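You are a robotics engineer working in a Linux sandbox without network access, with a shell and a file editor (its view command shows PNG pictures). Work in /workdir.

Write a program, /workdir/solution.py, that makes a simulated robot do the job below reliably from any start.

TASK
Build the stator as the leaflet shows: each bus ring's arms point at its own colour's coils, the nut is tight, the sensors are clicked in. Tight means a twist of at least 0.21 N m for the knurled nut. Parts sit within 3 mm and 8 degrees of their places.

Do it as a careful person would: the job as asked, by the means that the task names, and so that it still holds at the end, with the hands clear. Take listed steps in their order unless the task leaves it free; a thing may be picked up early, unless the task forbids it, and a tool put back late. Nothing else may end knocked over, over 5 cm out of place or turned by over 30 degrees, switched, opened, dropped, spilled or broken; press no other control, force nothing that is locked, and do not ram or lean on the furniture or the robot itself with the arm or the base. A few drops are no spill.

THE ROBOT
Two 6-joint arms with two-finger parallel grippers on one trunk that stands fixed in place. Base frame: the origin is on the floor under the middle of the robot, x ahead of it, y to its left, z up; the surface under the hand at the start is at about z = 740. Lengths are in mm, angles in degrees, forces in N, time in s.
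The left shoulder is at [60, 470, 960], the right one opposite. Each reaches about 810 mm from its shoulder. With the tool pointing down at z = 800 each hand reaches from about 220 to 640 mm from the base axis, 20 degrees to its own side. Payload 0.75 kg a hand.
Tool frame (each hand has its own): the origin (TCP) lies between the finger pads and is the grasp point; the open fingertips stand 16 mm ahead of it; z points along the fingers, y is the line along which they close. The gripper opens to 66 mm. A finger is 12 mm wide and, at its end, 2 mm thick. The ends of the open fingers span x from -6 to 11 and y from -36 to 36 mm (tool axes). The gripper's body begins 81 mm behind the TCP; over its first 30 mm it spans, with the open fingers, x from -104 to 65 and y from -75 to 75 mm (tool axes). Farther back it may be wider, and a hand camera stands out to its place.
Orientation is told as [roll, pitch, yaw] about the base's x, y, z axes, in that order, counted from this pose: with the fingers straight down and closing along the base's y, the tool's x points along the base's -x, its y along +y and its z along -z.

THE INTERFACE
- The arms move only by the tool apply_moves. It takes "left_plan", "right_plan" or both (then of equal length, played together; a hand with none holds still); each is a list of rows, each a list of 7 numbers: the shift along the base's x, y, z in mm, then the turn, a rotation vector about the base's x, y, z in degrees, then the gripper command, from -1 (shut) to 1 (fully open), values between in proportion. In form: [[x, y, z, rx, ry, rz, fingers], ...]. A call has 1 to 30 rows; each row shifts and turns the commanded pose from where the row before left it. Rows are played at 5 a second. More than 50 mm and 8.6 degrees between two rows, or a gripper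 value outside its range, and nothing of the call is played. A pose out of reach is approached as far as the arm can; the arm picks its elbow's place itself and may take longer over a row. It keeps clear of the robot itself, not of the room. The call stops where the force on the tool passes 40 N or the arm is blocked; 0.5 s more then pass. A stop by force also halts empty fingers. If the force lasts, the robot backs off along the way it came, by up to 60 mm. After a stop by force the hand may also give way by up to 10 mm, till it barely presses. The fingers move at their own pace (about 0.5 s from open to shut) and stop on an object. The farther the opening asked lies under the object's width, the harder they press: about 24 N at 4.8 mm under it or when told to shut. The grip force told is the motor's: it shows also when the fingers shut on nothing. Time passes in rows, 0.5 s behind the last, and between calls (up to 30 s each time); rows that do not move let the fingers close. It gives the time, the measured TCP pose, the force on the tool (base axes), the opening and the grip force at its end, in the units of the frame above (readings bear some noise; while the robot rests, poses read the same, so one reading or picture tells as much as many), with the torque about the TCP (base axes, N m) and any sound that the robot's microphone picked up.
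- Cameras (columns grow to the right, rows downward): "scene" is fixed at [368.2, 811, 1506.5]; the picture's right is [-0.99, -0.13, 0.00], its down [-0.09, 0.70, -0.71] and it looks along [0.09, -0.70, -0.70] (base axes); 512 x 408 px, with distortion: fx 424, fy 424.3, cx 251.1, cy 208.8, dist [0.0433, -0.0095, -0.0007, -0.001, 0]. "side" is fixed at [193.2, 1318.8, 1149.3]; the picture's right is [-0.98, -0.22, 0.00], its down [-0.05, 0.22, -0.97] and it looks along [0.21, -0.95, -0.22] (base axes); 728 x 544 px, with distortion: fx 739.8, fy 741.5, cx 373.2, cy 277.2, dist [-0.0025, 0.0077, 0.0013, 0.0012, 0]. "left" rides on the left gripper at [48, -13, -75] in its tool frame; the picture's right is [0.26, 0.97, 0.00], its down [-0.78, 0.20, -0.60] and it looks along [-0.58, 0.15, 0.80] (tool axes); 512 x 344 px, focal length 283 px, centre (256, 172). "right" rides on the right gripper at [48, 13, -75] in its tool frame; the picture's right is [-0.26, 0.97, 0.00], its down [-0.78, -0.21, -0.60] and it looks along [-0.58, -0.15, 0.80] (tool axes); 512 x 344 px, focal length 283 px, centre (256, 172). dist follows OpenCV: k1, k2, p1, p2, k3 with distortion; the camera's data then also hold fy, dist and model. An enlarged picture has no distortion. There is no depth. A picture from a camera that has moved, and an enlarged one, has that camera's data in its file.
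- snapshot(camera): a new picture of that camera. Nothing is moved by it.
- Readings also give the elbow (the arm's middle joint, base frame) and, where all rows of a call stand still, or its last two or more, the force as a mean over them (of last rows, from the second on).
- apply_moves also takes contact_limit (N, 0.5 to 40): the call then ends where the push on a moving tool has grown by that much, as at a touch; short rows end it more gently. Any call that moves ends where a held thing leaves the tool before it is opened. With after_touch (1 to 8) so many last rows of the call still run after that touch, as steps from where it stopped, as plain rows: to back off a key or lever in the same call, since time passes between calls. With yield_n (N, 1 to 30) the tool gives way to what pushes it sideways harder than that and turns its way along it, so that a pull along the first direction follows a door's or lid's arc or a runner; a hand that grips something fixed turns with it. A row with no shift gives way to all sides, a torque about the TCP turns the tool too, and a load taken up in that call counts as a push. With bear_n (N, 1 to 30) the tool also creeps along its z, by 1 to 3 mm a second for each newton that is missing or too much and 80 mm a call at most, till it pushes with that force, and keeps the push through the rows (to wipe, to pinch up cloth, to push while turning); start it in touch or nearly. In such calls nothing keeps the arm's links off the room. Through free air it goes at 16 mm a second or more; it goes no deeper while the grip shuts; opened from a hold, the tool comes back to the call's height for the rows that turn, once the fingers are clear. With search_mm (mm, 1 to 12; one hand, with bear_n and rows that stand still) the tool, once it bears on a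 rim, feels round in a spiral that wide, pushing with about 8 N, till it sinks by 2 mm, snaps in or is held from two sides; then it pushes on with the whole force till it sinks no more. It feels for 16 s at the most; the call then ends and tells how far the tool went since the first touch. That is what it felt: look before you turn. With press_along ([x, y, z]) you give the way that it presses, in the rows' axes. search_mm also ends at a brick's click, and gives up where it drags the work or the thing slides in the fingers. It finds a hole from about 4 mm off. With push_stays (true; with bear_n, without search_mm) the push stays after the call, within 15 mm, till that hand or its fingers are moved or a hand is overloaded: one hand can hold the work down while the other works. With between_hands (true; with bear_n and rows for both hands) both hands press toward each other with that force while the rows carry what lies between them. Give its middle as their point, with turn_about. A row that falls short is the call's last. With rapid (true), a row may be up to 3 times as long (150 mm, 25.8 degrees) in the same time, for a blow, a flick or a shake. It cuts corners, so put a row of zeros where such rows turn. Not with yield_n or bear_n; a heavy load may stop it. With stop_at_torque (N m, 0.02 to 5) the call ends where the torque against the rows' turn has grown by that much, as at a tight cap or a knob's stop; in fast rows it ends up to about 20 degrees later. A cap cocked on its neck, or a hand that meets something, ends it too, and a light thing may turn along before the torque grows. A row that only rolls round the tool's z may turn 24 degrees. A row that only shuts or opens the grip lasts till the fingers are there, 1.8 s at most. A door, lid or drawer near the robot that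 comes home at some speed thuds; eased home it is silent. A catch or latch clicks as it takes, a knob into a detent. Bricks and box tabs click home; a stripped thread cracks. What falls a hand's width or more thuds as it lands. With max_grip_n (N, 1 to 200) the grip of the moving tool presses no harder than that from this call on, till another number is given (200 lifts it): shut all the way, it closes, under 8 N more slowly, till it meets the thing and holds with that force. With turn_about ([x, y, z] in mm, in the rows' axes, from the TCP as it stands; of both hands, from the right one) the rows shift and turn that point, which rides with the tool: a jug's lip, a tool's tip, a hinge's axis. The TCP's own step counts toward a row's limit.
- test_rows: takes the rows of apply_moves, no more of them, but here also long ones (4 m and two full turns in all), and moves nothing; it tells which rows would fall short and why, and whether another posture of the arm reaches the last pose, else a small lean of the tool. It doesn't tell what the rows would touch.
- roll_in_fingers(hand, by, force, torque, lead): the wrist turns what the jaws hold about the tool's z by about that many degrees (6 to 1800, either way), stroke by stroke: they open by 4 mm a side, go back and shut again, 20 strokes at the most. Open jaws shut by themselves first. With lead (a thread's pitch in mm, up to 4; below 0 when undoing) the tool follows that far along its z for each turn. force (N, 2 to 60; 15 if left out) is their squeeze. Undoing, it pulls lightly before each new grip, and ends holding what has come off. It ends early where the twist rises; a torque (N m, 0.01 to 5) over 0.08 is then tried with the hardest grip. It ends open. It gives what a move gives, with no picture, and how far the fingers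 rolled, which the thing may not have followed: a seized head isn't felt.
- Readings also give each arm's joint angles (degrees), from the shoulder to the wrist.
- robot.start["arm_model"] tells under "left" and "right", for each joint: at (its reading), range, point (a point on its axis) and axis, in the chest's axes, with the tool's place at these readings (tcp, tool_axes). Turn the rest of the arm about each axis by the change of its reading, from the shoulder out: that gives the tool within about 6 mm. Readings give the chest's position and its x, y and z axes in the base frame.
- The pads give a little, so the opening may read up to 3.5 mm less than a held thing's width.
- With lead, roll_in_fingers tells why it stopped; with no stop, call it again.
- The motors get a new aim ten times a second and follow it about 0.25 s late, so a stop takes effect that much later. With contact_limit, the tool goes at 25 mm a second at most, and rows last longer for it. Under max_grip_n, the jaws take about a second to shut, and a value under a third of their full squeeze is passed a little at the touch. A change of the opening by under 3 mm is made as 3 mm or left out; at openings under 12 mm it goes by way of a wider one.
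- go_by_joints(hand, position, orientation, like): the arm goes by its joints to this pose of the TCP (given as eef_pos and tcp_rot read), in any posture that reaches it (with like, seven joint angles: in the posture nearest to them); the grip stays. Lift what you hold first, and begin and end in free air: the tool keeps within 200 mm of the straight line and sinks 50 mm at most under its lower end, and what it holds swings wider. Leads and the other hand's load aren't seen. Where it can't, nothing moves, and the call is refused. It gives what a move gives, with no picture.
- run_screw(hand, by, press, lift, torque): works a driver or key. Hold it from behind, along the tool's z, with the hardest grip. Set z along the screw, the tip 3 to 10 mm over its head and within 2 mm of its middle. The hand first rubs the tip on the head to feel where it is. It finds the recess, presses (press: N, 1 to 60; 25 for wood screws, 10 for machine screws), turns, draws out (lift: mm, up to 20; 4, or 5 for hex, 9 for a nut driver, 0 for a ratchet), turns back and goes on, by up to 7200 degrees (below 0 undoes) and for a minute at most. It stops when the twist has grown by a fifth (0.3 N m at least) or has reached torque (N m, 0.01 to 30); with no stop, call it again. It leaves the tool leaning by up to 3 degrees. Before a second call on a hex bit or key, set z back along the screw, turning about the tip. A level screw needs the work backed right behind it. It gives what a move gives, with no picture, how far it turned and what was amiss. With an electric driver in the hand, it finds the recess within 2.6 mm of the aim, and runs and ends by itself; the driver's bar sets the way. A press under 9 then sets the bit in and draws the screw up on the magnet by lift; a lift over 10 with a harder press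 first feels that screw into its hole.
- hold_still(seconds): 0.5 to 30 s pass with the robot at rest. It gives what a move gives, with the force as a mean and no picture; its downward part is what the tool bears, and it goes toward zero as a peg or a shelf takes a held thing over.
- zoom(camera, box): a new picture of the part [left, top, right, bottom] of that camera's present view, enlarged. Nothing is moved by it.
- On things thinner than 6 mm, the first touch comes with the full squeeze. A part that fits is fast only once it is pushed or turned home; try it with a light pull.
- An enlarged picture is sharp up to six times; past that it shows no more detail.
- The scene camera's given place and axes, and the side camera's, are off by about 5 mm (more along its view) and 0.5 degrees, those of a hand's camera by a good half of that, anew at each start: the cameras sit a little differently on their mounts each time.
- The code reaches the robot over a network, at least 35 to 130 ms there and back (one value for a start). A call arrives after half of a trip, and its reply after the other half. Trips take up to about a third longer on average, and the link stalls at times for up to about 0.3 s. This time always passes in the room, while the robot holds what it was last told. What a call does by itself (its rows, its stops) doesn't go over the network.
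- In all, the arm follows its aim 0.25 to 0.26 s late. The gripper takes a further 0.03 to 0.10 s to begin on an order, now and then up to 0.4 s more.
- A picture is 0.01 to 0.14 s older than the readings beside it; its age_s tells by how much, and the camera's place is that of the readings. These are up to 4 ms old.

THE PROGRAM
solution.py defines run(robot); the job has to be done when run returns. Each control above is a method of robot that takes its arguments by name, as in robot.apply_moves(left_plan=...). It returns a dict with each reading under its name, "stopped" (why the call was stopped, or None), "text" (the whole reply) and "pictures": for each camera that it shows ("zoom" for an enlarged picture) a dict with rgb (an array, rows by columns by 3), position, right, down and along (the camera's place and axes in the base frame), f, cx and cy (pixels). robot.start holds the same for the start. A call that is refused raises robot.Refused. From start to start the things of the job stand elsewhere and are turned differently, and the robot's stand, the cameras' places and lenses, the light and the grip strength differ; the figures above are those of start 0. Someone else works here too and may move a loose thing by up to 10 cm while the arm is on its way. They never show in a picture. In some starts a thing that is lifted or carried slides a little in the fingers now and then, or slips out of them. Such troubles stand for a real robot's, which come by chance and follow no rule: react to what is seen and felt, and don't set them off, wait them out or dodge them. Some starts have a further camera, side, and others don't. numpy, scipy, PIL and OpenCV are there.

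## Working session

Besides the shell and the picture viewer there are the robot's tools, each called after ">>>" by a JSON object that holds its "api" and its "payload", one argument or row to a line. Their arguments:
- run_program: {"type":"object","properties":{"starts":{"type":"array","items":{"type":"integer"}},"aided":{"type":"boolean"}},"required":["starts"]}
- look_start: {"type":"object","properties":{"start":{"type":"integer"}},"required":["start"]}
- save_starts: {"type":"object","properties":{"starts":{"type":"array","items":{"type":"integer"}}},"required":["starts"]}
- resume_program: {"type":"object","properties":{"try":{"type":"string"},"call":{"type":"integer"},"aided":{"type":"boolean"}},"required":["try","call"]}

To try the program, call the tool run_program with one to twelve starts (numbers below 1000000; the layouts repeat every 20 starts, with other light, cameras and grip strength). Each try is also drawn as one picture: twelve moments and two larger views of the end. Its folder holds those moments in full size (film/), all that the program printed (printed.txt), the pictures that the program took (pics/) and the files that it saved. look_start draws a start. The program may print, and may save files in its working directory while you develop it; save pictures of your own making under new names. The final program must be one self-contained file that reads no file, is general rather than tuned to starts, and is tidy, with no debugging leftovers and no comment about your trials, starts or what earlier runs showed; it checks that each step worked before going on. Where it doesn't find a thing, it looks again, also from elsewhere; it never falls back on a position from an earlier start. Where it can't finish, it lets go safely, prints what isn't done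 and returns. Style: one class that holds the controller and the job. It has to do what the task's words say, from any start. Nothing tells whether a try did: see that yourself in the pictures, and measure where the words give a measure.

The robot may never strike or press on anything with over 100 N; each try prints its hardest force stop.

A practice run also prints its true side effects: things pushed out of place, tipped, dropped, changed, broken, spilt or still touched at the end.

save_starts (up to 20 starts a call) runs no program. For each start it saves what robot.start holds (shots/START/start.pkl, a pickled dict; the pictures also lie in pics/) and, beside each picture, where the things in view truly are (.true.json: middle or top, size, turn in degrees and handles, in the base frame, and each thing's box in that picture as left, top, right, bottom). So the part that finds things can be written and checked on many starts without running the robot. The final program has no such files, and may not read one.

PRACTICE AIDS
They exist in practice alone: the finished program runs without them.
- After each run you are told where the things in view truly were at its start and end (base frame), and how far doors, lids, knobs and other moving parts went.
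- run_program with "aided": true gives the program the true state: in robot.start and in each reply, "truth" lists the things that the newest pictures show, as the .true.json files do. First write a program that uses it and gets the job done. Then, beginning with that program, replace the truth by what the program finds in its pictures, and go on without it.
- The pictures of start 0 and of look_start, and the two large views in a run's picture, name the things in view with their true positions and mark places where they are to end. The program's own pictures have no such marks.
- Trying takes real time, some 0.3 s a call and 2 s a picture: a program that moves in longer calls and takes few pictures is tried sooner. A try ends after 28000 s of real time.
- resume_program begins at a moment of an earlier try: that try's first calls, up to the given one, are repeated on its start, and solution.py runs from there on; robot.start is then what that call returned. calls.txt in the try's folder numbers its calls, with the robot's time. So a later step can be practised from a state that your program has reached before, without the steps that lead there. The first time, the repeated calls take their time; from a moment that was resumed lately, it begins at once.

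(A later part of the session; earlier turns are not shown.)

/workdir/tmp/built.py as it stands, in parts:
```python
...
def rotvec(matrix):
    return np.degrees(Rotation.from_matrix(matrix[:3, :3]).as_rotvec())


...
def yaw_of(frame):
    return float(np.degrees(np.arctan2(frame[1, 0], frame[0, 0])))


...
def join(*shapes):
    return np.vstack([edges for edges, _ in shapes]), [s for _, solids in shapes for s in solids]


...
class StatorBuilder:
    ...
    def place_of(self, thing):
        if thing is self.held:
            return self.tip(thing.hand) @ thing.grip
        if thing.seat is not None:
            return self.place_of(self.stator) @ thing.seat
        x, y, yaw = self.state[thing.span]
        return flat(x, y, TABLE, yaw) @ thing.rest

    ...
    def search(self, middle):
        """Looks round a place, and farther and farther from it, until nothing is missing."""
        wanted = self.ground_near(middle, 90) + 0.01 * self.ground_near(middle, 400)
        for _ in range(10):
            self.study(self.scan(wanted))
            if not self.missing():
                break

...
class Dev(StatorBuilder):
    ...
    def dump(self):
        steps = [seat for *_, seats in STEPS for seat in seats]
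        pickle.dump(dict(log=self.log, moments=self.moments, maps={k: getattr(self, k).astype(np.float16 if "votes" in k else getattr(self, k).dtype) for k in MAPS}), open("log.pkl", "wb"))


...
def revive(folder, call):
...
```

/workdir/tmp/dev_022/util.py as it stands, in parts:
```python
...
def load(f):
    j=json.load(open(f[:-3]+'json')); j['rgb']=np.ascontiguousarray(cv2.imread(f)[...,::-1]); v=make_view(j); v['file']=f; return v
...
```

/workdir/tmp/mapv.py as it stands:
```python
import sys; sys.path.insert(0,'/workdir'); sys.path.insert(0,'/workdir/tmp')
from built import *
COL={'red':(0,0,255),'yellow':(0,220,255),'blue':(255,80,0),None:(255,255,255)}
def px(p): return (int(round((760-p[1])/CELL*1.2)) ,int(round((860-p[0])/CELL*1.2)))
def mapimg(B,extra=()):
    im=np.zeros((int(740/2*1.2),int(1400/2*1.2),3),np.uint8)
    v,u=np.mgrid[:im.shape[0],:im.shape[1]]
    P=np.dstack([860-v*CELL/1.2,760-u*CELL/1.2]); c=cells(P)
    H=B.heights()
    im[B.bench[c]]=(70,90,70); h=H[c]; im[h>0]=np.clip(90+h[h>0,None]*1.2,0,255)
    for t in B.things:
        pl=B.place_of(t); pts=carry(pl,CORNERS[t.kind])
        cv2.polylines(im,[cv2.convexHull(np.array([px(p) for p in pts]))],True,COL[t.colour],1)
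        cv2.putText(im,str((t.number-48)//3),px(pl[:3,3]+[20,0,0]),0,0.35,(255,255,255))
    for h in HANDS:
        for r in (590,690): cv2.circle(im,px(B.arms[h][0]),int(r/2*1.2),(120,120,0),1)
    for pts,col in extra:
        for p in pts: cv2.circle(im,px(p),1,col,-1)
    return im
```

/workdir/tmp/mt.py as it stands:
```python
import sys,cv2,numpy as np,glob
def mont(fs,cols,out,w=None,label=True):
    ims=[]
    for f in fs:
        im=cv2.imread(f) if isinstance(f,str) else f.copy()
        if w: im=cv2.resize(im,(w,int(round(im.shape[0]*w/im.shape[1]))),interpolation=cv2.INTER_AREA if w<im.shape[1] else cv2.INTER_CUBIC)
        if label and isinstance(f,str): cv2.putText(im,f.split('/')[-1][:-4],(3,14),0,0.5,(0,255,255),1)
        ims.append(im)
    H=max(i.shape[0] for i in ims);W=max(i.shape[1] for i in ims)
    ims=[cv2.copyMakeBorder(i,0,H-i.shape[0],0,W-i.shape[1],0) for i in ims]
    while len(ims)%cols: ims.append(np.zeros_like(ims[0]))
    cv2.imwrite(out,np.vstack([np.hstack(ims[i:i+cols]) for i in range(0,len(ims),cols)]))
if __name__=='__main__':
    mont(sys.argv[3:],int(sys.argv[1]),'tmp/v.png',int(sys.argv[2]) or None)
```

View /workdir/tmp/v.png

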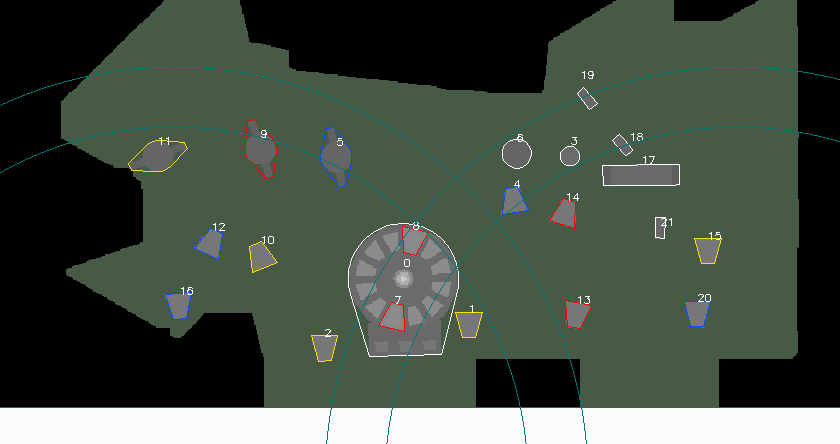

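```bash
cd /workdir && cat > tmp/a2.py <<'E'
from mapv import *
import glob,re,os
best={}
for d in sorted(glob.glob('runs/*')):
    if not os.path.exists(d+'/log.pkl'): continue
    s=int(d.split('start')[1])
    try: D=pickle.load(open(d+'/log.pkl','rb'))
    except Exception as e: continue
    if not isinstance(D,dict) or 'moments' not in D or not D['moments']: continue
    c=min(D['moments'])
    if c<60: best[s%20]=(os.path.basename(d),c)
print(best, [l for l in range(20) if l not in best])
for l in sorted(best):
    B=revive(*best[l]); S=B.place_of(B.stator)
    R=B.arms['right'][0][:2]; L=B.arms['left'][0][:2]
    dd=lambda t: int(min(np.linalg.norm(B.place_of(t)[:2,3]-R),np.linalg.norm(B.place_of(t)[:2,3]-L)))
    print(l,best[l][0],'stator',S[:2,3].round(),round(yaw_of(S)),'n',len(B.things),'ringy',[int(B.place_of(t)[1,3]) for t in B.things if t.kind=='ring'],
      'sens',[(*B.place_of(t)[:2,3].round().astype(int).tolist(),dd(t)) for t in B.things if t.kind=='sensor'],'w/n',[dd(t) for t in B.things if t.kind in('washer','nut')])
print(B.arms)
pickle.dump(best,open('tmp/layouts.pkl','wb'))
E
python3 tmp/a2.py; grep -E "HOP|TROUBLE|grip|down|shut|discover" runs/024_start33/out.txt | cut -c1-170 | tail -42 | head -30
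```

```text
{1: ('022_start1', 24), 0: ('023_start0', 19), 14: ('023_start14', 19), 15: ('022_start15', 47), 2: ('022_start2', 22), 4: ('022_start4', 24), 5: ('023_start5', 22), 7: ('022_start7', 47), 3: ('024_start23', 22), 6: ('024_start26', 19), 8: ('024_start28', 19), 9: ('024_start29', 22), 10: ('024_start30', 22), 11: ('024_start31', 19), 12: ('024_start32', 19), 13: ('024_start33', 47), 16: ('024_start36', 22), 17: ('024_start37', 49), 18: ('024_start38', 24), 19: ('024_start39', 22)} []
0 023_start0 stator [548.  40.] 172 n 22 ringy [302, 200, 443] sens [(562, -151, 595), (470, -363, 423), (609, -341, 563)] w/n [652, 663]
1 022_start1 stator [443. 135.] 180 n 22 ringy [296, 413, 555] sens [(382, -52, 527), (403, -297, 383), (651, -171, 662)] w/n [631, 410]
2 022_start2 stator [457. 159.] 3 n 22 ringy [462, 364, 620] sens [(531, -41, 636), (419, -101, 514), (408, -190, 446)] w/n [680, 382]
3 024_start23 stator [477. 150.] 180 n 22 ringy [303, 433, 564] sens [(379, -204, 415), (512, -200, 526), (451, -272, 438)] w/n [650, 704]
4 022_start4 stator [447. 204.] -179 n 22 ringy [449, 560, 348] sens [(545, -36, 650), (576, -158, 603), (432, -145, 494)] w/n [581, 590]
5 023_start5 stator [522. 105.] 3 n 22 ringy [296, 397, 498] sens [(453, -395, 400), (474, -272, 459), (571, -326, 531)] w/n [595, 653]
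6 024_start26 stator [470.  33.] -178 n 22 ringy [177, 370, 480] sens [(356, -260, 363), (607, -309, 570), (632, -277, 603)] w/n [586, 646]
7 022_start7 stator [485.  79.] -179 n 21 ringy [239, 347, 541] sens [(561, -296, 530), (561, -224, 557)] w/n [693, 666]
8 024_start28 stator [516.  50.] -178 n 22 ringy [200, 326, 498] sens [(606, -287, 575), (708, -206, 699), (488, -251, 480)] w/n [609, 658]
9 024_start29 stator [532. 166.] 179 n 23 ringy [348, 310, 411] sens [(629, -231, 617), (684, -310, 643), (731, -214, 718)] w/n [672, 419]
10 024_start30 stator [526. 142.] -176 n 22 ringy [532, 333, 435] sens [(403, -264, 399), (641, -226, 629), (625, -183, 633)] w/n [632, 627]
11 024_start31 stator [532.  52.] -177 n 23 ringy [210, 312, 420] sens [(538, -421, 480), (626, -307, 588), (700, -268, 671)] w/n [749, 679, 623]
12 024_start32 stator [491.  36.] 179 n 22 ringy [177, 306, 452] sens [(564, -218, 563), (411, -405, 356), (683, -419, 624)] w/n [616, 691]
13 024_start33 stator [477. 239.] -179 n 21 ringy [507, 382, 686] sens [(636, -112, 678), (578, -53, 664)] w/n [644, 489]
14 023_start14 stator [573.  43.] 174 n 22 ringy [201, 276, 411] sens [(406, -400, 353), (484, -340, 443), (630, -229, 618)] w/n [564, 663]
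15 022_start15 stator [454. 141.] 177 n 21 ringy [451, 297, 596] sens [(540, -119, 594), (418, -332, 383)] w/n [689, 681]
16 024_start36 stator [500. 235.] -170 n 22 ringy [522, 641, 402] sens [(497, -55, 603), (433, -117, 513), (522, -202, 533)] w/n [695, 439]
17 024_start37 stator [480. 243.] 178 n 21 ringy [500, 395, 635] sens [(503, -240, 499), (650, -83, 706)] w/n [674, 643]
18 024_start38 stator [534. 227.] 178 n 22 ringy [510, 460, 397] sens [(618, -37, 706), (515, -189, 535), (512, -236, 509)] w/n [697, 641]
19 024_start39 stator [508.  98.] -179 n 22 ringy [289, 371, 535] sens [(472, -241, 471), (713, -359, 662), (745, -258, 716)] w/n [691, 680]
{'left': (array([ 60. , 469.8, 960.1]), (0, np.float64(305.8604420319829), np.float64(299.99921666564404), 0, 0, np.float64(199.72894131797725))), 'right': (array([  60. , -470.2,  960.1]), (0, np.float64(305.8948348697637), np.float64(300.03458134021815), 0, 0, np.float64(199.81964367899369)))}
 590.6 HOP nut#5 [459.  81. 740.] left cost 0.00 grasp 5 32 tilt 0 -> ('seat', array([ 0.,  0., 78.]))
 597.3     shut left nut#5 32 30.8 [-2.2  2.  -2.3 -0.  -0.2 -0.3]
 601.4     grip 81 nut#5 0.71 92 [ 0.1  0.4  0.5 -0.7  0.1  0.5]
 620.6     shut left nut#5 32 30.8 [ 0.2 -0.8  1.3  0.4  0.3 -0.2]
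 641.7     shut left nut#5 32 30.8 [-0.3 -0.9  0.2  0.3  0.1  0. ]
 661.2     shut left nut#5 32 30.4 [ 0.2 -1.2  0.6 -0.1 -0.  -0.4]
 680.8     shut left nut#5 32 30.4 [ 0.5 -1.2  1.6  0.1  0.1 -0.1]
 700.1     shut left nut#5 32 30.4 [ 0.  -1.1  1.2  0.3  0.3 -0.2]
 719.8     shut left nut#5 32 30.4 [-0.4 -0.9  0.6 -0.  -0.  -0.3]
 767.2     shut left nut#5 32 30.8 [ 1.  -1.   0.1  0.1 -0.  -0.2]
 789.7 HOP sensor#9 [ 637. -112.  745.] right cost 2.24 grasp 53 15.8 tilt 40 -> (array([460.,  60., 740.]), 'up 1.0')
 811.0     discover 90 sensor [ 558. -183.] 0.43 dark [0.46, 0.96, 0.01, 1.0, 0.65]
 816.5     shut right sensor#9 15.8 15.0 [-0.2 -0.   0.4  0.  -0.3 -0.1]
 821.5     grip 91 sensor#9 0.64 84 [-1.5  1.3  0.2  2.9  2.  -2.1]
 824.6     down sensor#9 1 [ 0.  -0.5  1.7  0.3  0.1 -0.1]
 827.5 HOP sensor#9 [460.  60. 740.] left cost 0.00 grasp 5 15.8 tilt 0 -> ('seat', array([112., -40.,  13.]))
 840.0     shut left sensor#9 15.8 14.7 [-0.6 -0.6 -2.2  0.1 -0.2 -0.2]
 850.2     grip 93 sensor#9 0.51 64 [-0.4  0.1  2.   0.4 -1.3  2.5]
 858.8 HOP sensor#21 [579. -57. 745.] left cost inf grasp 0 15.8 tilt 38 -> (array([420.,  40., 740.]), 'up 1.0')
 858.8   TROUBLE no way to take the sensor
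 882.0     discover 97 nut [669. 274.] 0.41 pale [0.43, 1.0, 0.05, 0.72, 0.58]
 897.3     discover 101 sensor [ 550. -184.] 0.42 dark [0.54, 1.0, 0.24, 0.79, 1.12]
 897.3 HOP sensor#24 [ 533. -180.  745.] right cost 4.43 grasp 71 33.9 tilt 2 -> (array([ 488., -195.,  745.]), 'up 0.0')
 918.8     shut right sensor#24 33.9 32.9 [ 2.5  0.5 -2.4 -0.3  0.1  0.1]
 924.4     grip 103 sensor#24 0.63 71 [-10.1   4.3   1.    1.4   0.3 -24. ]
 928.3     down sensor#24 1 [17.5 10.  44.3  2.9 -4.8  0.1]
 928.3   TROUBLE the part does not get down to the bench
 939.1     grip 104 sensor#24 0.64 71 [-0.4  0.   0.  -0.   0.7 -0. ]
 943.0     down sensor#24 1 [ 2.8  2.6 11.8  0.8 -0.8  0.1]
 943.0   TROUBLE the part does not get down to the bench
```

```bash
cd /workdir && ls runs/024_start33/pics | head -5; ls runs/024_start33/pics | wc -l; cat > tmp/a3.py <<'E'
from mapv import *
import glob,re
from mt import mont
def pic(run,n):
    fs=sorted(f for f in glob.glob(f'runs/{run}/pics/*.png') if not f.split('/')[-1].startswith('000'))
    return fs[n-1]
if __name__=='__main__':
    run='024_start33'
    mont([pic(run,n) for n in (90,101,102,103)],2,'tmp/v.png',640)
    calls=[int(x) for x in re.findall(r'call (\d+)',open(f'runs/{run}/out.txt').read())]
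E
python3 tmp/a3.py
```

```text
000_left.json
000_left.png
000_right.json
000_right.png
000_scene.json
224
```

View /workdir/tmp/v.png

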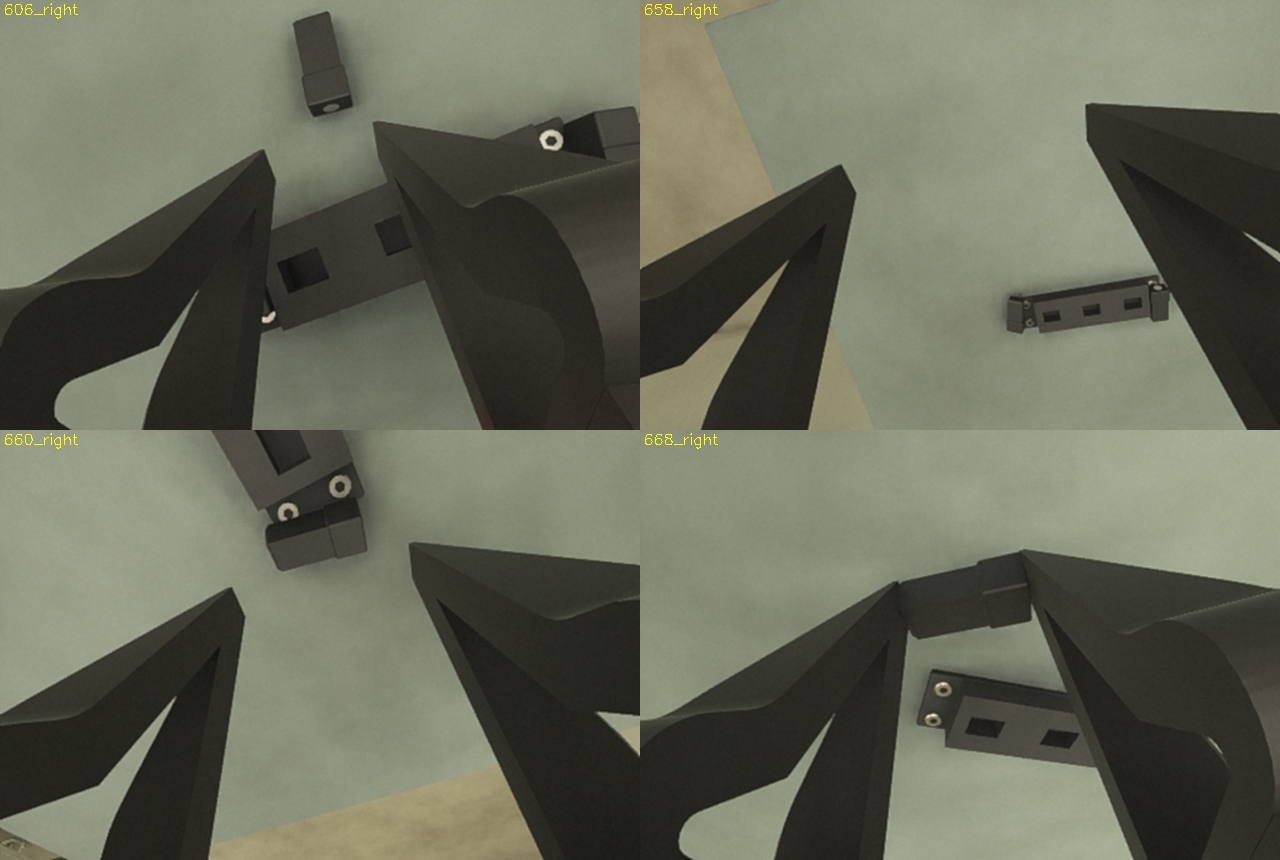

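```bash
cd /workdir && awk '$1>=897 && $1<=945' runs/024_start33/out.txt | cut -c1-200; cat > tmp/a4.py <<'E'
from mapv import *
D=pickle.load(open('runs/024_start33/log.pkl','rb'))
for e in D['log']:
    if e['what']=='move' and 897<e['t']<945: print(round(e['t'],1),e['hand'],e['miss'],e['q'],e['force'],e['rows'])
for e in D['log']:
    if e['what']=='view' and e['n'] in (101,102,103):
        for k,c,p,seen,seat,held in e['things']:
            if k in('sensor','holder') and not seat: print(e['n'],k,p[:3,3],rotvec(p),p[2,:3].round(2),seen,held)
E
python3 tmp/a4.py
```

```text
 897.3     pocket 101 -36 0.77 {'mat': 0.74, 'dark': 0.26}
 897.3     pocket 101 0 0.77 {'mat': 0.76, 'dark': 0.24}
 897.3     pocket 101 36 0.81 {'mat': 0.72, 'dark': 0.28}
 897.3     discover 101 sensor [ 550. -184.] 0.42 dark [0.54, 1.0, 0.24, 0.79, 1.12]
 897.3   view 101 right tip [ 360.  -173.4  940.4] seen 3 missing []
 897.3 call 606
 897.3 HOP sensor#24 [ 533. -180.  745.] right cost 4.43 grasp 71 33.9 tilt 2 -> (array([ 488., -195.,  745.]), 'up 0.0')
 914.1     sight 102 sensor#24 0.46 98 [-3.1  2.4 -2.4 -1.7 -0.7  1.9] 28
 914.1   view 102 right tip [ 547.8 -182.2  783.5] seen 1 missing []
 918.8     shut right sensor#24 33.9 32.9 [ 2.5  0.5 -2.4 -0.3  0.1  0.1]
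 924.4     grip 103 sensor#24 0.63 71 [-10.1   4.3   1.    1.4   0.3 -24. ]
 924.4     pocket 103 -36 0.58 {'mat': 1.0}
 924.4   view 103 right tip [ 480.3 -179.5  768.1] seen 2 missing []
 928.3     down sensor#24 1 [17.5 10.  44.3  2.9 -4.8  0.1]
 928.3   TROUBLE the part does not get down to the bench
 929.8 call 620
 939.1     grip 104 sensor#24 0.64 71 [-0.4  0.   0.  -0.   0.7 -0. ]
 939.1   view 104 right tip [ 478.3 -175.7  761.4] seen 1 missing []
 943.0     down sensor#24 1 [ 2.8  2.6 11.8  0.8 -0.8  0.1]
 943.0   TROUBLE the part does not get down to the bench
 944.2 call 626
897.3 right [ 1.9  0.1  1.2  0.1 -0.1  0. ] [36.1 35.2 66.5 18.5 90.  36.7] [-8.0, -6.2, -1.5] 9
914.1 right [ 0.6  1.1 -0.5 -0.1  0.   0.4] [ 28.5  63.6  44.1   6.1  69.  131.6] [-12.5, -5.6, 2.3] 15
915.8 right [-1.4 -2.  -2.  -0.5  0.7 -0.4] [ 28.4  67.4  45.5   6.3  64.1 130.6] [-5.3, -2.3, 3.4] 4
916.5 right [-0.1  1.3  1.1  0.  -0.2 -0.2] [ 28.6  66.8  46.1   6.3  63.  130.6] [11.0, 6.5, -5.9] 1
919.7 right [ 2.2  0.7  0.6 -0.  -0.1  0. ] [ 28.6  64.9  44.4   6.3  66.5 130.5] [1.8, 0.2, -5.9] 2
924.4 right [ 0.6 -0.3 -1.9  0.3 -0.2  0. ] [31.2 54.1 66.1 10.3 56.6  1.4] [-4.9, -2.6, 1.8] 20
926.2 right [ 8.9  4.  25.8  1.6 -2.7 -0.2] [30.7 78.1 22.  10.5 98.3  0.6] [-17.1, -10.5, 2.6] 4
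926.9 right [12.   6.7 34.6  2.2 -3.2 -0.2] [30.7 77.9 20.5 10.7 99.2  0.6] [-26.4, -16.0, 5.4] 1
928.3 right [17.5 10.  44.3  2.9 -4.8  0.1] [30.7 77.7 19.8 10.4 98.5  0.5] [-20.1, -12.2, 8.3] 3
939.1 right [ 0.4 -0.4  2.3  0.1 -0.1 -0.2] [23.7 49.3 82.1 40.5 38.6 89.7] [10.1, 3.3, -6.1] 19
940.5 right [ 0.9 -0.6  7.5  0.4 -0.1 -0.3] [23.7 51.1 82.6 42.4 36.  87.4] [-6.8, -4.7, 17.3] 3
941.5 right [ 1.5 -0.1  7.8  0.5 -0.5  0.1] [23.7 51.  82.6 42.6 35.8 86.6] [-6.6, -4.4, 12.6] 2
943.0 right [ 2.8  2.6 11.8  0.8 -0.8  0.1] [23.9 51.5 82.2 43.1 35.4 86.3] [-10.0, -5.2, 21.3] 5
944.2 right [-0.2 -1.8  0.9 -0.3 -0.2 -0. ] [23.8 45.6 82.4 38.8 40.  91.5] [0.9, 1.0, -6.5] 3
101 holder [ 552.6 -112.6  740. ] [ 0.   0.  89.9] [0. 0. 1.] True False
101 sensor [578.9 -54.5 745. ] [ 125.     0.1 -129.5] [-1.  0.  0.] True False
101 sensor [ 532.7 -180.3  745. ] [ 8.8 87.7 -9.1] [-1.  0.  0.] True False
102 holder [ 552.6 -112.6  740. ] [ 0.   0.  89.9] [0. 0. 1.] False False
102 sensor [578.8 -54.4 745. ] [ 125.     0.1 -129.4] [-1.  0.  0.] False False
102 sensor [ 530.6 -179.9  745. ] [ 7.4 87.8 -7.7] [-1.  0.  0.] True False
103 holder [ 552.6 -112.6  740. ] [ 0.   0.  89.9] [0. 0. 1.] True False
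103 sensor [578.8 -54.4 745. ] [ 125.     0.1 -129.5] [-1.  0.  0.] False False
103 sensor [ 486.8 -194.7  779.1] [-91.4  30.4  73.3] [-0.9 -0.4  0. ] True True
```

```bash
cd /workdir && cat > tmp/a5.py <<'E'
from mapv import *
import re,glob,sys
key=sys.argv[2] if len(sys.argv)>2 else 'did not get round'
for d in sorted(glob.glob('runs/'+sys.argv[1]+'_*')):
    L=open(d+'/out.txt').read().split('\n'); D=None
    for i,l in enumerate(L):
        if key in l and 'TROUBLE' in l:
            t=float(l.split()[0]); D=D or pickle.load(open(d+'/log.pkl','rb'))
            hop=[x for x in L[:i] if 'HOP' in x][-1]; print(d[5:],hop[:110])
            for x in L[max(i-5,0):i]:
                if 'sight' in x and hop.split('#')[0].split()[-1] in x: print('   ',x[:120])
            for e in [e for e in D['log'] if e['what']=='move' and t-7<e['t']<=t+0.01][-5:]: print('    ',round(e['t'],1),e['miss'],e['q'].round(),e['force'],e['rows'])
E
python3 tmp/a5.py 024
```

```text
024_start28  547.8 HOP yellow coil#1 [321. -21. 740.] left cost 1.63 grasp 5 42 tilt 0 -> (array([300., -20., 740.]), 'up 
     551.5     sight 65 yellow coil#1 0.81 218 [ 0.7 -0.4 -0.4 -1.3 -0.3  0.8] 8
     551.5 [-0.3 -0.5  2.8 -0.  -0.2 -0.1] [-64.  63.  43.   4.  74.  27.] [8.0, -17.4, -3.5] 1
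     553.6 [-2.5  2.4 -2.   0.4  0.2  0.1] [-64.  67.  45.   4.  68.  26.] [-3.4, 6.7, 4.4] 4
     554.4 [-1.5  0.8 -2.2  0.2  0.1  0.1] [-64.  68.  44.   4.  68.  26.] [-5.8, 13.4, 2.6] 1
     555.2 [ 2.  -2.2  3.7 -0.3 -0.   0. ] [-64.  68.  43.   4.  69.  26.] [0.5, -0.6, -5.0] 1
     556.0 [ 2.5 -1.8  3.7 -0.4 -0.3  0.1] [-64.  68.  43.   4.  69.  26.] [4.7, -8.3, -4.8] 1
024_start32  669.6 HOP blue ring#7 [575. 178. 740.] left cost 0.45 grasp 5 52 tilt 0 -> ('seat', array([ 0.,  0., 61.]))
     672.8     sight 75 blue ring#7 0.85 220 [-0.4 -0.1  0.2  0.3 -0.1  0.2] 1
     672.8 [ 0.7  4.4  0.1 -0.7 -0.6 -0.1] [-28.  71.  30.  -2.  77. 151.] [-16.6, 7.8, 1.0] 9
     674.7 [-0.   3.2 -3.2 -0.2 -0.7  0.2] [-28.  75.  30.  -2.  72. 150.] [-15.7, 8.5, 4.1] 4
     675.4 [-0.3  2.9 -3.3 -0.1 -0.4 -0.4] [-28.  76.  30.  -2.  73. 151.] [-13.0, 8.3, 4.2] 1
     676.2 [-0.1  2.9 -3.3 -0.1 -0.2 -0.1] [-28.  76.  29.  -2.  73. 151.] [-12.6, 8.2, 8.1] 1
     677.0 [ 0.2  2.9 -3.4 -0.2 -0.2  0.2] [-28.  76.  29.  -2.  73. 151.] [0.7, 1.4, 8.9] 1
024_start32 1044.9 HOP sensor#18 [300. -60. 740.] left cost 0.03 grasp 16 15.8 tilt 0 -> ('seat', array([112., -40.,  13.]
    1054.5     sight 103 sensor#18 0.73 89 [ 2.5 -2.1  0.4 -0.5  0.5  1.6] 4
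     1055.5 [ 0.4 -0.2  1.8  0.7  0.3 -0.1] [-64.  69.  30.  -2.  80. -35.] [10.4, -20.7, -2.5] 1
     1056.9 [ 0.7 -0.4  3.3  0.7  0.3  0. ] [-64.  72.  32.  -2.  76. -36.] [1.2, -2.3, 2.6] 4
     1057.7 [ 0.  -1.9  7.3 -0.   0.4  0.1] [-64.  71.  32.  -3.  75. -36.] [8.4, -16.5, -3.8] 1
     1058.6 [ 0.4 -1.9  8.3  0.   0.1  0.2] [-64.  71.  32.  -2.  75. -36.] [3.6, -7.7, -4.6] 2
     1059.6 [ 0.6 -2.  10.4  0.1  0.1 -0.1] [-64.  71.  32.  -2.  76. -36.] [-0.2, -0.9, -3.1] 2
024_start37  974.0 HOP sensor#23 [379.  -0. 740.] left cost 0.00 grasp 16 15.8 tilt 0 -> ('seat', array([112.,   0.,  13.]
     982.7 [-1.7 -1.1 -1.8  0.2 -0.  -0.3] [-55.  67.  33.  -3.  81.   1.] [-10.3, 14.2, -0.7] 14
     984.3 [-3.  -0.5 -1.4  0.3  0.5  0.1] [-55.  70.  36.  -4.  76.  -2.] [-3.7, 5.0, 2.8] 4
     985.1 [-2.  -0.6  0.8  0.2  0.3  0.1] [-55.  70.  36.  -4.  76.  -2.] [6.0, -9.7, -3.8] 1
     985.9 [-0.3 -1.6  3.2 -0.1 -0.1 -0. ] [-55.  70.  36.  -3.  76.  -2.] [4.3, -7.8, -4.1] 1
     986.6 [-0.3  0.  -4.7  0.2 -0.  -0.1] [-55.  70.  36.  -3.  75.  -2.] [-4.6, 6.3, 1.5] 1
024_start38  342.1 HOP blue coil#20 [502. 608. 740.] left cost 0.00 grasp 16 42 tilt 0 -> ('seat', array([-16.,  61.,  14.
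     351.6     sight 45 blue coil#20 0.77 228 [ 0.  -0.9  0.4  0.6 -0.3 -0.4] 3
     352.7 [-2.4 -0.1  0.3 -0.   0.5  0.3] [ 18.  46.  79.   1.  57. -24.] [-0.3, 0.2, 3.6] 1
     353.9 [-3.3 -0.  -3.  -0.1  0.6 -0.1] [ 18.  50.  80.   1.  52. -24.] [-0.9, 0.4, 3.5] 3
     354.7 [ 7.6  1.3  4.8  0.1 -0.9  0.1] [ 18.  50.  78.   0.  52. -24.] [0.2, 0.2, -5.7] 1
     355.7 [ 4.9  0.2  3.9  0.1 -0.8  0.1] [ 18.  50.  79.   0.  52. -24.] [9.1, 3.0, -4.0] 2
     356.7 [-1.7 -0.5 -4.5 -0.1  0.3 -0.1] [ 18.  50.  80.   1.  52. -24.] [-1.0, -0.3, 2.6] 2
024_start38  435.7 HOP blue coil#5 [488.  68. 740.] left cost 0.16 grasp 16 42 tilt 0 -> ('seat', array([-45.,  45.,  14.]
     445.4     sight 61 blue coil#5 0.80 234 [ 0.2  0.2 -0.1  0.4 -0.2 -0. ] 1
     445.4 [-0.7  0.3 -1.6 -0.   0.1  0.3] [ -43.   70.   31.    0.   81. -161.] [-15.0, 12.6, 1.6] 39
     447.4 [-1.   0.6 -2.8  0.   0.2  0. ] [ -43.   73.   33.    1.   76. -161.] [-4.7, 2.8, 3.5] 4
     448.2 [ 2.6 -2.5  4.6 -0.5 -0.4 -0.3] [ -43.   73.   31.    1.   76. -160.] [13.2, -11.4, -5.1] 1
     449.0 [ 2.2 -1.   4.3 -0.3 -0.5  0.2] [ -43.   73.   32.    1.   76. -161.] [17.2, -15.1, -4.0] 1
     449.8 [-2.6  2.2 -3.7  0.5  0.6 -0.1] [ -43.   74.   33.    1.   76. -161.] [-11.2, 9.8, 1.7] 1
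024_start39  157.9 HOP red coil#11 [399.   0. 740.] left cost 0.00 grasp 16 42 tilt 0 -> ('seat', array([61., 16., 14.]))
     165.1     sight 24 red coil#11 0.75 231 [-0.3  2.2 -0.1  0.5 -0.7  0. ] 3
     165.1 [-3.1  2.1  1.2 -0.3 -0.5  0. ] [ -57.   67.   36.    5.   77. -147.] [-7.8, 14.0, 0.6] 14
     167.0 [-0.8 -0.5  2.3 -0.4 -0.3 -0.1] [ -57.   72.   36.    5.   73. -146.] [-4.0, 7.2, 2.8] 4
     167.8 [-0.3 -0.2  1.7 -0.4 -0.5  0.2] [ -57.   72.   36.    5.   73. -147.] [-3.9, 6.0, 2.8] 1
     168.6 [ 0.2  0.7 -2.3  0.1 -0.   0.1] [ -56.   73.   35.    5.   74. -146.] [-9.7, 14.3, 1.8] 1
     169.4 [ 0.6 -2.1  5.1 -0.6 -0.2 -0.4] [ -57.   72.   35.    5.   74. -146.] [2.1, -2.3, -5.9] 1
```

```bash
cd /workdir && cat > tmp/a6.py <<'E'
from mapv import *
np.set_printoptions(precision=2)
for run,t0,t1 in (('024_start32',1055,1060),('024_start38',352,357),('024_start32',672,677.1)):
    D=pickle.load(open(f'runs/{run}/log.pkl','rb'))
    for e in D['log']:
        if e['what']=='move' and t0<e['t']<t1: print(round(e['t'],1),e['miss'][:3],'q',e['q'][:3],'aim-q',e['seen'][:3],'run',e['run'][:3],'lead',e['lead'][:,1],e['lead'][:,2])
E
python3 tmp/a6.py; awk '$1>=1054 && $1<=1080' runs/024_start32/out.txt | cut -c1-150
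```

```text
1055.5 [ 0.36 -0.2   1.77] q [-64.06  69.23  30.2 ] aim-q [ 0.29 -3.35  0.65] run [ 0.2  -2.49  6.19] lead [-2.32 -0.15] [-1.93 -1.71]
1056.9 [ 0.71 -0.44  3.25] q [-64.07  71.86  31.51] aim-q [ 0.01 -1.33  0.89] run [-0.03  0.22  0.32] lead [-2.77 -0.35] [-1.93 -1.71]
1057.7 [ 0.02 -1.9   7.34] q [-64.04  71.01  32.39] aim-q [-0.03 -3.11  0.46] run [-0.03 -0.99  2.6 ] lead [-2.97 -0.79] [-1.73 -1.26]
1058.6 [ 0.43 -1.9   8.26] q [-64.11  70.93  32.38] aim-q [ 0.06 -3.    0.47] run [-0.04 -0.11  0.43] lead [-2.97 -0.79] [-1.73 -1.26]
1059.6 [ 0.56 -1.96 10.38] q [-64.13  70.89  32.04] aim-q [ 0.08 -2.98  0.81] run [ 0.   -0.05  0.43] lead [-2.97 -0.79] [-1.73 -1.26]
352.7 [-2.36 -0.05  0.3 ] q [18.25 45.74 79.28] aim-q [-0.15 -0.52 -0.57] run [-0.36  1.06  0.  ] lead [-2.82 -0.63] [-1.6  -0.16]
353.9 [-3.32 -0.03 -2.95] q [18.31 50.16 79.86] aim-q [-0.21 -0.84 -0.39] run [0.   0.65 0.11] lead [-2.8  -0.58] [-1.6  -0.16]
354.7 [7.61 1.26 4.84] q [18.19 49.94 78.38] aim-q [-0.1  -2.89 -0.39] run [-0.08 -0.26 -0.22] lead [-2.85 -0.69] [-1.65 -0.27]
355.7 [4.95 0.18 3.94] q [18.14 49.69 79.08] aim-q [ 0.25 -2.64  0.29] run [ 0.04 -0.03  0.32] lead [-2.85 -0.69] [-1.65 -0.27]
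356.7 [-1.72 -0.52 -4.52] q [18.22 50.36 79.85] aim-q [ 0.18 -1.1  -0.23] run [0.07 0.06 0.14] lead [-2.76 -0.65] [-1.54 -0.02]
672.8 [0.74 4.41 0.07] q [-27.97  70.84  29.74] aim-q [ 0.2   1.16 -5.05] run [ 0.77  2.23 -4.06] lead [-2.82 -0.79] [-1.16 -0.22]
674.7 [-0.01  3.17 -3.21] q [-28.27  75.32  30.3 ] aim-q [ 0.14  0.88 -4.3 ] run [-0.05  0.67 -0.42] lead [-2.62 -0.34] [-1.16 -0.22]
675.4 [-0.28  2.9  -3.31] q [-28.29  75.62  29.7 ] aim-q [ 0.07  1.03 -4.15] run [-0.21  1.23 -3.13] lead [-2.42  0.11] [-1.61 -0.42]
676.2 [-0.05  2.93 -3.32] q [-28.24  75.93  29.07] aim-q [-0.06  1.14 -3.52] run [-0.18  0.93 -2.53] lead [-2.24  0.52] [-1.61 -0.42]
677.0 [ 0.24  2.91 -3.43] q [-28.2   75.96  29.04] aim-q [-0.2   1.39 -3.48] run [-0.23  0.62 -1.91] lead [-2.11  0.8 ] [-1.61 -0.42]
1054.5     sight 103 sensor#18 0.73 89 [ 2.5 -2.1  0.4 -0.5  0.5  1.6] 4
1054.5   view 103 left tip [299.  -61.5 804.7] seen 2 missing []
1059.6   TROUBLE the fingers did not get round the part
1064.9   view 104 left tip [303.6  45.7 946.9] seen 2 missing []
1064.9 call 729
1064.9 HOP sensor#18 [299. -57. 740.] left cost 1.00 grasp 16 15.8 tilt 0 -> ('seat', array([112., -40.,  13.]))
1069.5     sight 105 sensor#18 0.79 71 [ 0.  -0.2  0.1 -0.2  0.5 -0.9] 2
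1069.5   view 105 left tip [298.4 -55.2 810.3] seen 2 missing []
1075.5     shut left sensor#18 15.8 15.0 [ 0.9 -1.1 -1.4  0.   0.  -0.1]
1078.7     grip 106 sensor#18 0.69 63 [0.2 0.3 0.9 0.5 1.2 0.8]
1078.7     sight 106 stator#0 0.66 856 [ 0.3  0.   0.  -0.2 -0.   0. ] 3
1078.7   view 106 left tip [259.  117.9 802. ] seen 2 missing []
```

```bash
cd /workdir && cat > tmp/a7.py <<'E'
from mapv import *
import glob
np.set_printoptions(precision=2)
R=[]
for d in sorted(glob.glob('runs/024_*')):
    D=pickle.load(open(d+'/log.pkl','rb'))
    for e in D['log']:
        if e['what']=='move' and e['learn']>0: R.append([int(d[-2:]),e['hand']=='left',e['command'][2],e['q'][2],e['command'][1],e['q'][1],e['run'][2],e['rows'],e['q'][4],e['command'][4]])
R=np.array(R)
for lo in (10,16,18,20,22,24,26,28,30,32,35,40,50,60,80):
    hi={10:16,32:35,35:40,40:50,50:60,60:80,80:150}.get(lo,lo+2)
    m=(R[:,2]>=lo)&(R[:,2]<hi)
    if m.any(): print(lo,hi,m.sum(),'q-cmd pct',np.percentile(R[m,3]-R[m,2],[0,10,50,90,100]),' q',np.percentile(R[m,3],[0,50,100]))
m=R[:,2]<27
for r in R[m][::max(m.sum()//45,1)]: print(r)
E
python3 tmp/a7.py
```

```text
20 22 3 q-cmd pct [0.38 0.58 1.36 1.8  1.91]  q [20.49 22.02 22.58]
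22 24 12 q-cmd pct [-0.59  0.89  3.68  4.65  4.88]  q [23.28 26.71 27.7 ]
24 26 27 q-cmd pct [-1.25 -0.22  1.95  3.77  5.05]  q [24.43 27.51 30.79]
26 28 19 q-cmd pct [-1.09  0.19  1.09  2.8   4.3 ]  q [26.26 27.7  30.3 ]
28 30 23 q-cmd pct [-1.33 -0.44  0.8   2.01  2.71]  q [27.87 29.86 31.99]
30 32 66 q-cmd pct [-1.83 -0.1   0.85  2.02  4.03]  q [28.45 32.04 35.68]
32 35 199 q-cmd pct [-1.77 -0.46  0.78  2.13  3.51]  q [31.14 34.17 37.27]
35 40 361 q-cmd pct [-1.69 -0.22  0.77  1.78  3.28]  q [34.31 38.56 42.06]
40 50 479 q-cmd pct [-2.82 -0.22  0.66  1.57  2.41]  q [39.87 45.56 51.84]
50 60 372 q-cmd pct [-1.61 -0.13  0.64  1.35  2.39]  q [49.36 57.09 61.9 ]
60 80 1095 q-cmd pct [-1.54 -0.22  0.57  1.29  2.99]  q [59.93 67.83 81.02]
80 150 1211 q-cmd pct [-0.93 -0.22  0.54  1.15  2.11]  q [ 80.08  98.57 129.23]
[ 23.     1.    25.57  27.52  58.18  57.96  -5.01   7.   112.43 113.4 ]
[23.    1.   25.99 26.55 72.2  72.56  0.63 49.   79.65 79.75]
[23.    1.   26.73 28.2  75.73 75.99 -0.71  1.   74.24 74.91]
[23.    1.   26.51 27.58 71.25 73.75 -0.19  2.   77.11 77.31]
[ 26.     1.    25.68  24.43  58.16  59.5   -4.93   7.   114.27 113.13]
[ 28.     1.    25.68  25.5   58.07  58.96  -4.96   7.   113.55 113.17]
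[ 29.     1.    25.43  26.62  58.2   58.29  -4.98   7.   113.09 113.56]
[ 30.     1.    25.69  27.49  58.05  57.93  -4.94   7.   112.28 113.18]
[30.    1.   23.87 23.28 72.52 73.4   1.08 21.   82.16 81.59]
[30.    1.   26.34 27.06 75.78 76.09  0.12  4.   75.55 75.93]
[30.    1.   25.86 28.59 71.14 72.58 -0.24  2.   76.72 78.25]
[ 31.     1.    25.89  27.51  58.04  57.72  -4.94   7.   112.66 113.18]
[31.    1.   23.85 25.94 73.59 72.78  0.68 10.   80.79 81.6 ]
[31.    1.   25.09 27.88 77.57 76.57  0.1   4.   75.57 76.64]
[31.    1.   24.59 26.82 77.88 77.08 -1.75  1.   76.05 76.77]
[31.    1.   24.28 26.01 77.95 77.51 -0.69  1.   76.36 76.81]
[31.    1.   24.5  25.97 75.32 77.33  0.12  1.   76.36 76.89]
[31.    1.   23.31 24.64 73.3  75.48 -0.2   2.   79.47 79.78]
[31.    0.   24.35 27.71 73.18 72.45 -7.39 12.   80.9  82.73]
[31.    0.   25.07 27.92 77.24 76.74 -0.33  4.   76.74 77.93]
[31.    0.   26.12 28.46 71.93 73.55 -0.14  2.   78.23 79.55]
[ 32.     1.    25.64  27.42  58.16  57.77  -4.93   7.   112.81 113.12]
[32.    1.   24.7  29.74 72.   70.84 -4.06  9.   77.02 80.19]
[32.    1.   26.01 30.3  76.2  75.32 -0.42  4.   72.29 74.91]
[32.    1.   25.56 29.7  76.65 75.62 -3.13  1.   72.83 75.87]
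[32.    1.   25.56 29.07 77.07 75.93 -2.53  1.   73.32 75.87]
[32.    1.   25.56 29.04 77.34 75.96 -1.91  1.   73.27 76.32]
[32.    1.   25.9  30.79 70.12 70.59 -0.34  3.   77.17 80.11]
[32.    1.   22.9  27.36 74.41 73.36 -0.65 23.   78.81 81.31]
[32.    1.   23.21 27.7  74.98 73.95 -1.53  1.   78.37 81.31]
[32.    1.   23.6  27.37 77.93 76.78 -0.22  3.   74.45 76.46]
[32.    1.   23.24 27.67 77.95 76.61 -0.8   1.   74.41 77.35]
[32.    1.   22.79 27.67 78.06 76.61 -1.11  1.   74.41 77.67]
[32.    1.   22.34 27.01 78.16 76.93 -1.11  1.   74.97 77.98]
[32.    1.   22.8  26.4  72.67 73.86 -0.16  2.   78.16 80.47]
[ 33.     1.    25.66  27.31  58.21  58.25  -4.93   7.   112.24 113.23]
[33.    1.   26.6  29.26 70.61 70.01 -8.21 16.   80.15 81.43]
[33.    1.   21.22 22.58 73.47 73.64 -8.64  5.   84.   84.35]
[33.    1.   23.81 24.68 76.89 76.86  0.11  4.   78.56 78.64]
[33.    1.   22.76 23.81 72.47 74.82 -0.24  2.   81.28 81.77]
[33.    0.   20.11 22.02 78.29 78.09 -8.04  4.   98.31 99.16]
[33.    0.   20.11 20.49 78.29 77.92 -1.71  1.   99.23 99.16]
[ 36.     1.    25.4   25.14  58.27  59.19  -4.98   7.   113.67 113.48]
[ 37.     1.    25.34  28.06  58.29  58.03  -5.03   7.   112.   113.48]
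[ 38.     1.    25.79  27.78  58.09  57.94  -4.93   7.   112.59 113.32]
[38.    1.   24.8  27.78 71.51 71.24 -6.87 13.   82.61 84.16]
[38.    1.   26.48 27.59 75.07 75.52 -0.13  4.   79.29 79.02]
[38.    1.   26.41 27.7  75.2  75.47 -0.15  1.   78.57 78.68]
[38.    1.   26.3  27.39 75.35 75.82 -0.26  1.   78.53 78.67]
[38.    1.   25.84 25.89 71.12 74.3  -0.23  2.   82.11 81.79]
[ 38.     1.    26.58  29.94  57.16  56.6   -4.7    7.   112.77 114.62]
[ 39.     1.    26.18  27.2   57.78  58.09  -4.81   7.   112.5  112.88]
[39.    1.   25.65 25.01 71.94 73.24 -4.56  7.   84.16 83.18]
[39.    1.   26.04 26.26 70.88 73.68 -0.27  2.   80.07 79.9 ]
```

```bash
cd /workdir && cat > tmp/a8.py <<'E'
import glob,re
for d in sorted(glob.glob('runs/02[2-4]_*')):
    try: L=open(d+'/out.txt').read().split('\n')
    except: continue
    hop=None;n=0
    for i,l in enumerate(L):
        if 'HOP' in l:
            if hop and n<3 and not d.endswith(('28','38')): print(d[5:],'|',hop[:62],'|',' ; '.join(x.strip()[7:60] for x in L[hi:i] if 'discover' in x or 'TROUBLE' in x)[:150],'|',l[11:50]); n+=1
            hop=l;hi=i
        if ' shut ' in l: hop=None
        if re.search(r'^\s*[\d.]+\s+stator \d',l) and float(l.split()[0])>60 and float(l.split()[3])>0.4: print(d[5:],'   ',l[:80])
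E
python3 tmp/a8.py | cut -c1-260 | head -40
```

```text
022_start1 | 1087.6 HOP sensor#19 [ 655. -171.  745.] left cost inf grasp 0 |   TROUBLE no way to take the sensor | sensor#19 [ 655. -171.  745.] left cost
022_start1 | 1099.9 HOP sensor#19 [ 655. -171.  745.] left cost inf grasp 0 |   TROUBLE no way to take the sensor | sensor#19 [ 655. -171.  745.] left cost
022_start1 | 1108.2 HOP sensor#19 [ 655. -171.  745.] left cost inf grasp 0 |   TROUBLE no way to take the sensor | sensor#19 [ 655. -171.  745.] left cost
022_start2 | 1078.1 HOP sensor#7 [531. -43. 745.] left cost inf grasp 0 15. |   TROUBLE no way to take the sensor | sensor#7 [531. -43. 745.] left cost inf
022_start2 | 1088.4 HOP sensor#7 [531. -43. 745.] left cost inf grasp 0 15. |   TROUBLE no way to take the sensor | sensor#7 [531. -43. 745.] left cost inf
022_start4 |   90.5 HOP red coil#11 [ 409. -197.  740.] right cost 1.13 gra |    discover 17 coil [ 401. -269.] 0.73 red [0.73, 1.0 | red coil#23 [ 403. -256.  740.] right c
022_start4 |  100.7 HOP red coil#23 [ 403. -256.  740.] right cost 1.15 gra |    discover 18 coil [ 400. -280.] 0.72 red [0.72, 1.0 | red coil#24 [ 400. -273.  740.] right c
022_start4 | 1041.4 HOP sensor#7 [ 579. -159.  745.] left cost inf grasp 0  |   TROUBLE no way to take the sensor | sensor#7 [ 579. -159.  745.] left cost 
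022_start5 |   40.7 HOP yellow coil#2 [329.  61. 740.] left cost 1.05 grasp |   discover 10 coil [ 311. -161.] 0.59 yellow [0.59, 1 ;   discover 10 coil [281. -44.] 0.65 yellow [0.65, 1.0 ; TROUBLE stopped in row 3 (left hand):  | red coil#8 [463. 260. 740.] l
023_start14 |   26.5 HOP yellow coil#3 [324. 108. 740.] left cost 1.03 grasp |   discover 9 coil [307.  34.] 0.69 yellow [0.69, 1.0, | yellow coil#8 [421. 276. 740.] left cos
024_start23 |  205.6 HOP yellow coil#2 [300. 321. 740.] left cost 0.00 grasp |    discover 28 coil [301. 314.] 0.83 yellow [0.83, 1. | yellow coil#8 [440. 397. 740.] left cos
024_start29 | 1071.5 HOP sensor#21 [ 730. -215.  745.] left cost inf grasp 0 |   TROUBLE no way to take the sensor ;     discover 105 holder [241. 264.] 0.37 dark [0.44,  | sensor#21 [ 730. -215.  745.] left cost
024_start29 | 1084.9 HOP sensor#21 [ 730. -215.  745.] left cost inf grasp 0 |   TROUBLE no way to take the sensor | sensor#21 [ 730. -215.  745.] left cost
024_start29 | 1099.5 HOP sensor#21 [ 730. -215.  745.] left cost inf grasp 0 |   TROUBLE no way to take the sensor | sensor#21 [ 730. -215.  745.] left cost
024_start32 |  669.6 HOP blue ring#7 [575. 178. 740.] left cost 0.45 grasp 5 |  TROUBLE the fingers did not get round the part | blue ring#7 [576. 178. 740.] left cost 
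024_start32 | 1044.9 HOP sensor#18 [300. -60. 740.] left cost 0.03 grasp 16  |   TROUBLE the fingers did not get round the part | sensor#18 [299. -57. 740.] left cost 1.
024_start33 |  858.8 HOP sensor#21 [579. -57. 745.] left cost inf grasp 0 15 |  TROUBLE no way to take the sensor ;    discover 97 nut [669. 274.] 0.41 pale [0.43, 1.0,  ;    discover 101 sensor [ 550. -184.] 0.42 dark [0.54, | sensor#24 [ 533. -180.  745.] ri
024_start36 |  990.0 HOP sensor#15 [ 523. -204.  745.] right cost 3.11 grasp |     discover 96 sensor [ 508. -215.] 0.50 dark [0.5,  ;   TROUBLE no sensor where one was seen | sensor#23 [ 497. -226.  745.] right cos
024_start37 |  883.5 HOP sensor#22 [248. 112. 745.] left cost 4.05 grasp 73  |  TROUBLE no sensor where one was seen | sensor#23 [ 577. -170.  745.] right cos
024_start37 |  974.0 HOP sensor#23 [379.  -0. 740.] left cost 0.00 grasp 16  |  TROUBLE the fingers did not get round the part | sensor#23 [379.   0. 740.] left cost 0.
024_start37 | 1014.2 HOP sensor#18 [652. -84. 745.] left cost inf grasp 0 15 |   TROUBLE no way to take the sensor | sensor#18 [652. -84. 745.] left cost in
024_start39       91.2     stator 15 0.52 [-3.  0. -3. -6. -3.  0.  5.  1.  0.  0. -4. -6.]
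024_start39 |  157.9 HOP red coil#11 [399.   0. 740.] left cost 0.00 grasp 1 |    discover 24 coil [320.  -0.] 0.56 yellow [0.56, 1. ;  TROUBLE the fingers did not get round the part ;    discover 25 coil [319.  -0.] 0.66 yellow  | red coil#11 [399.   2. 740.]
```

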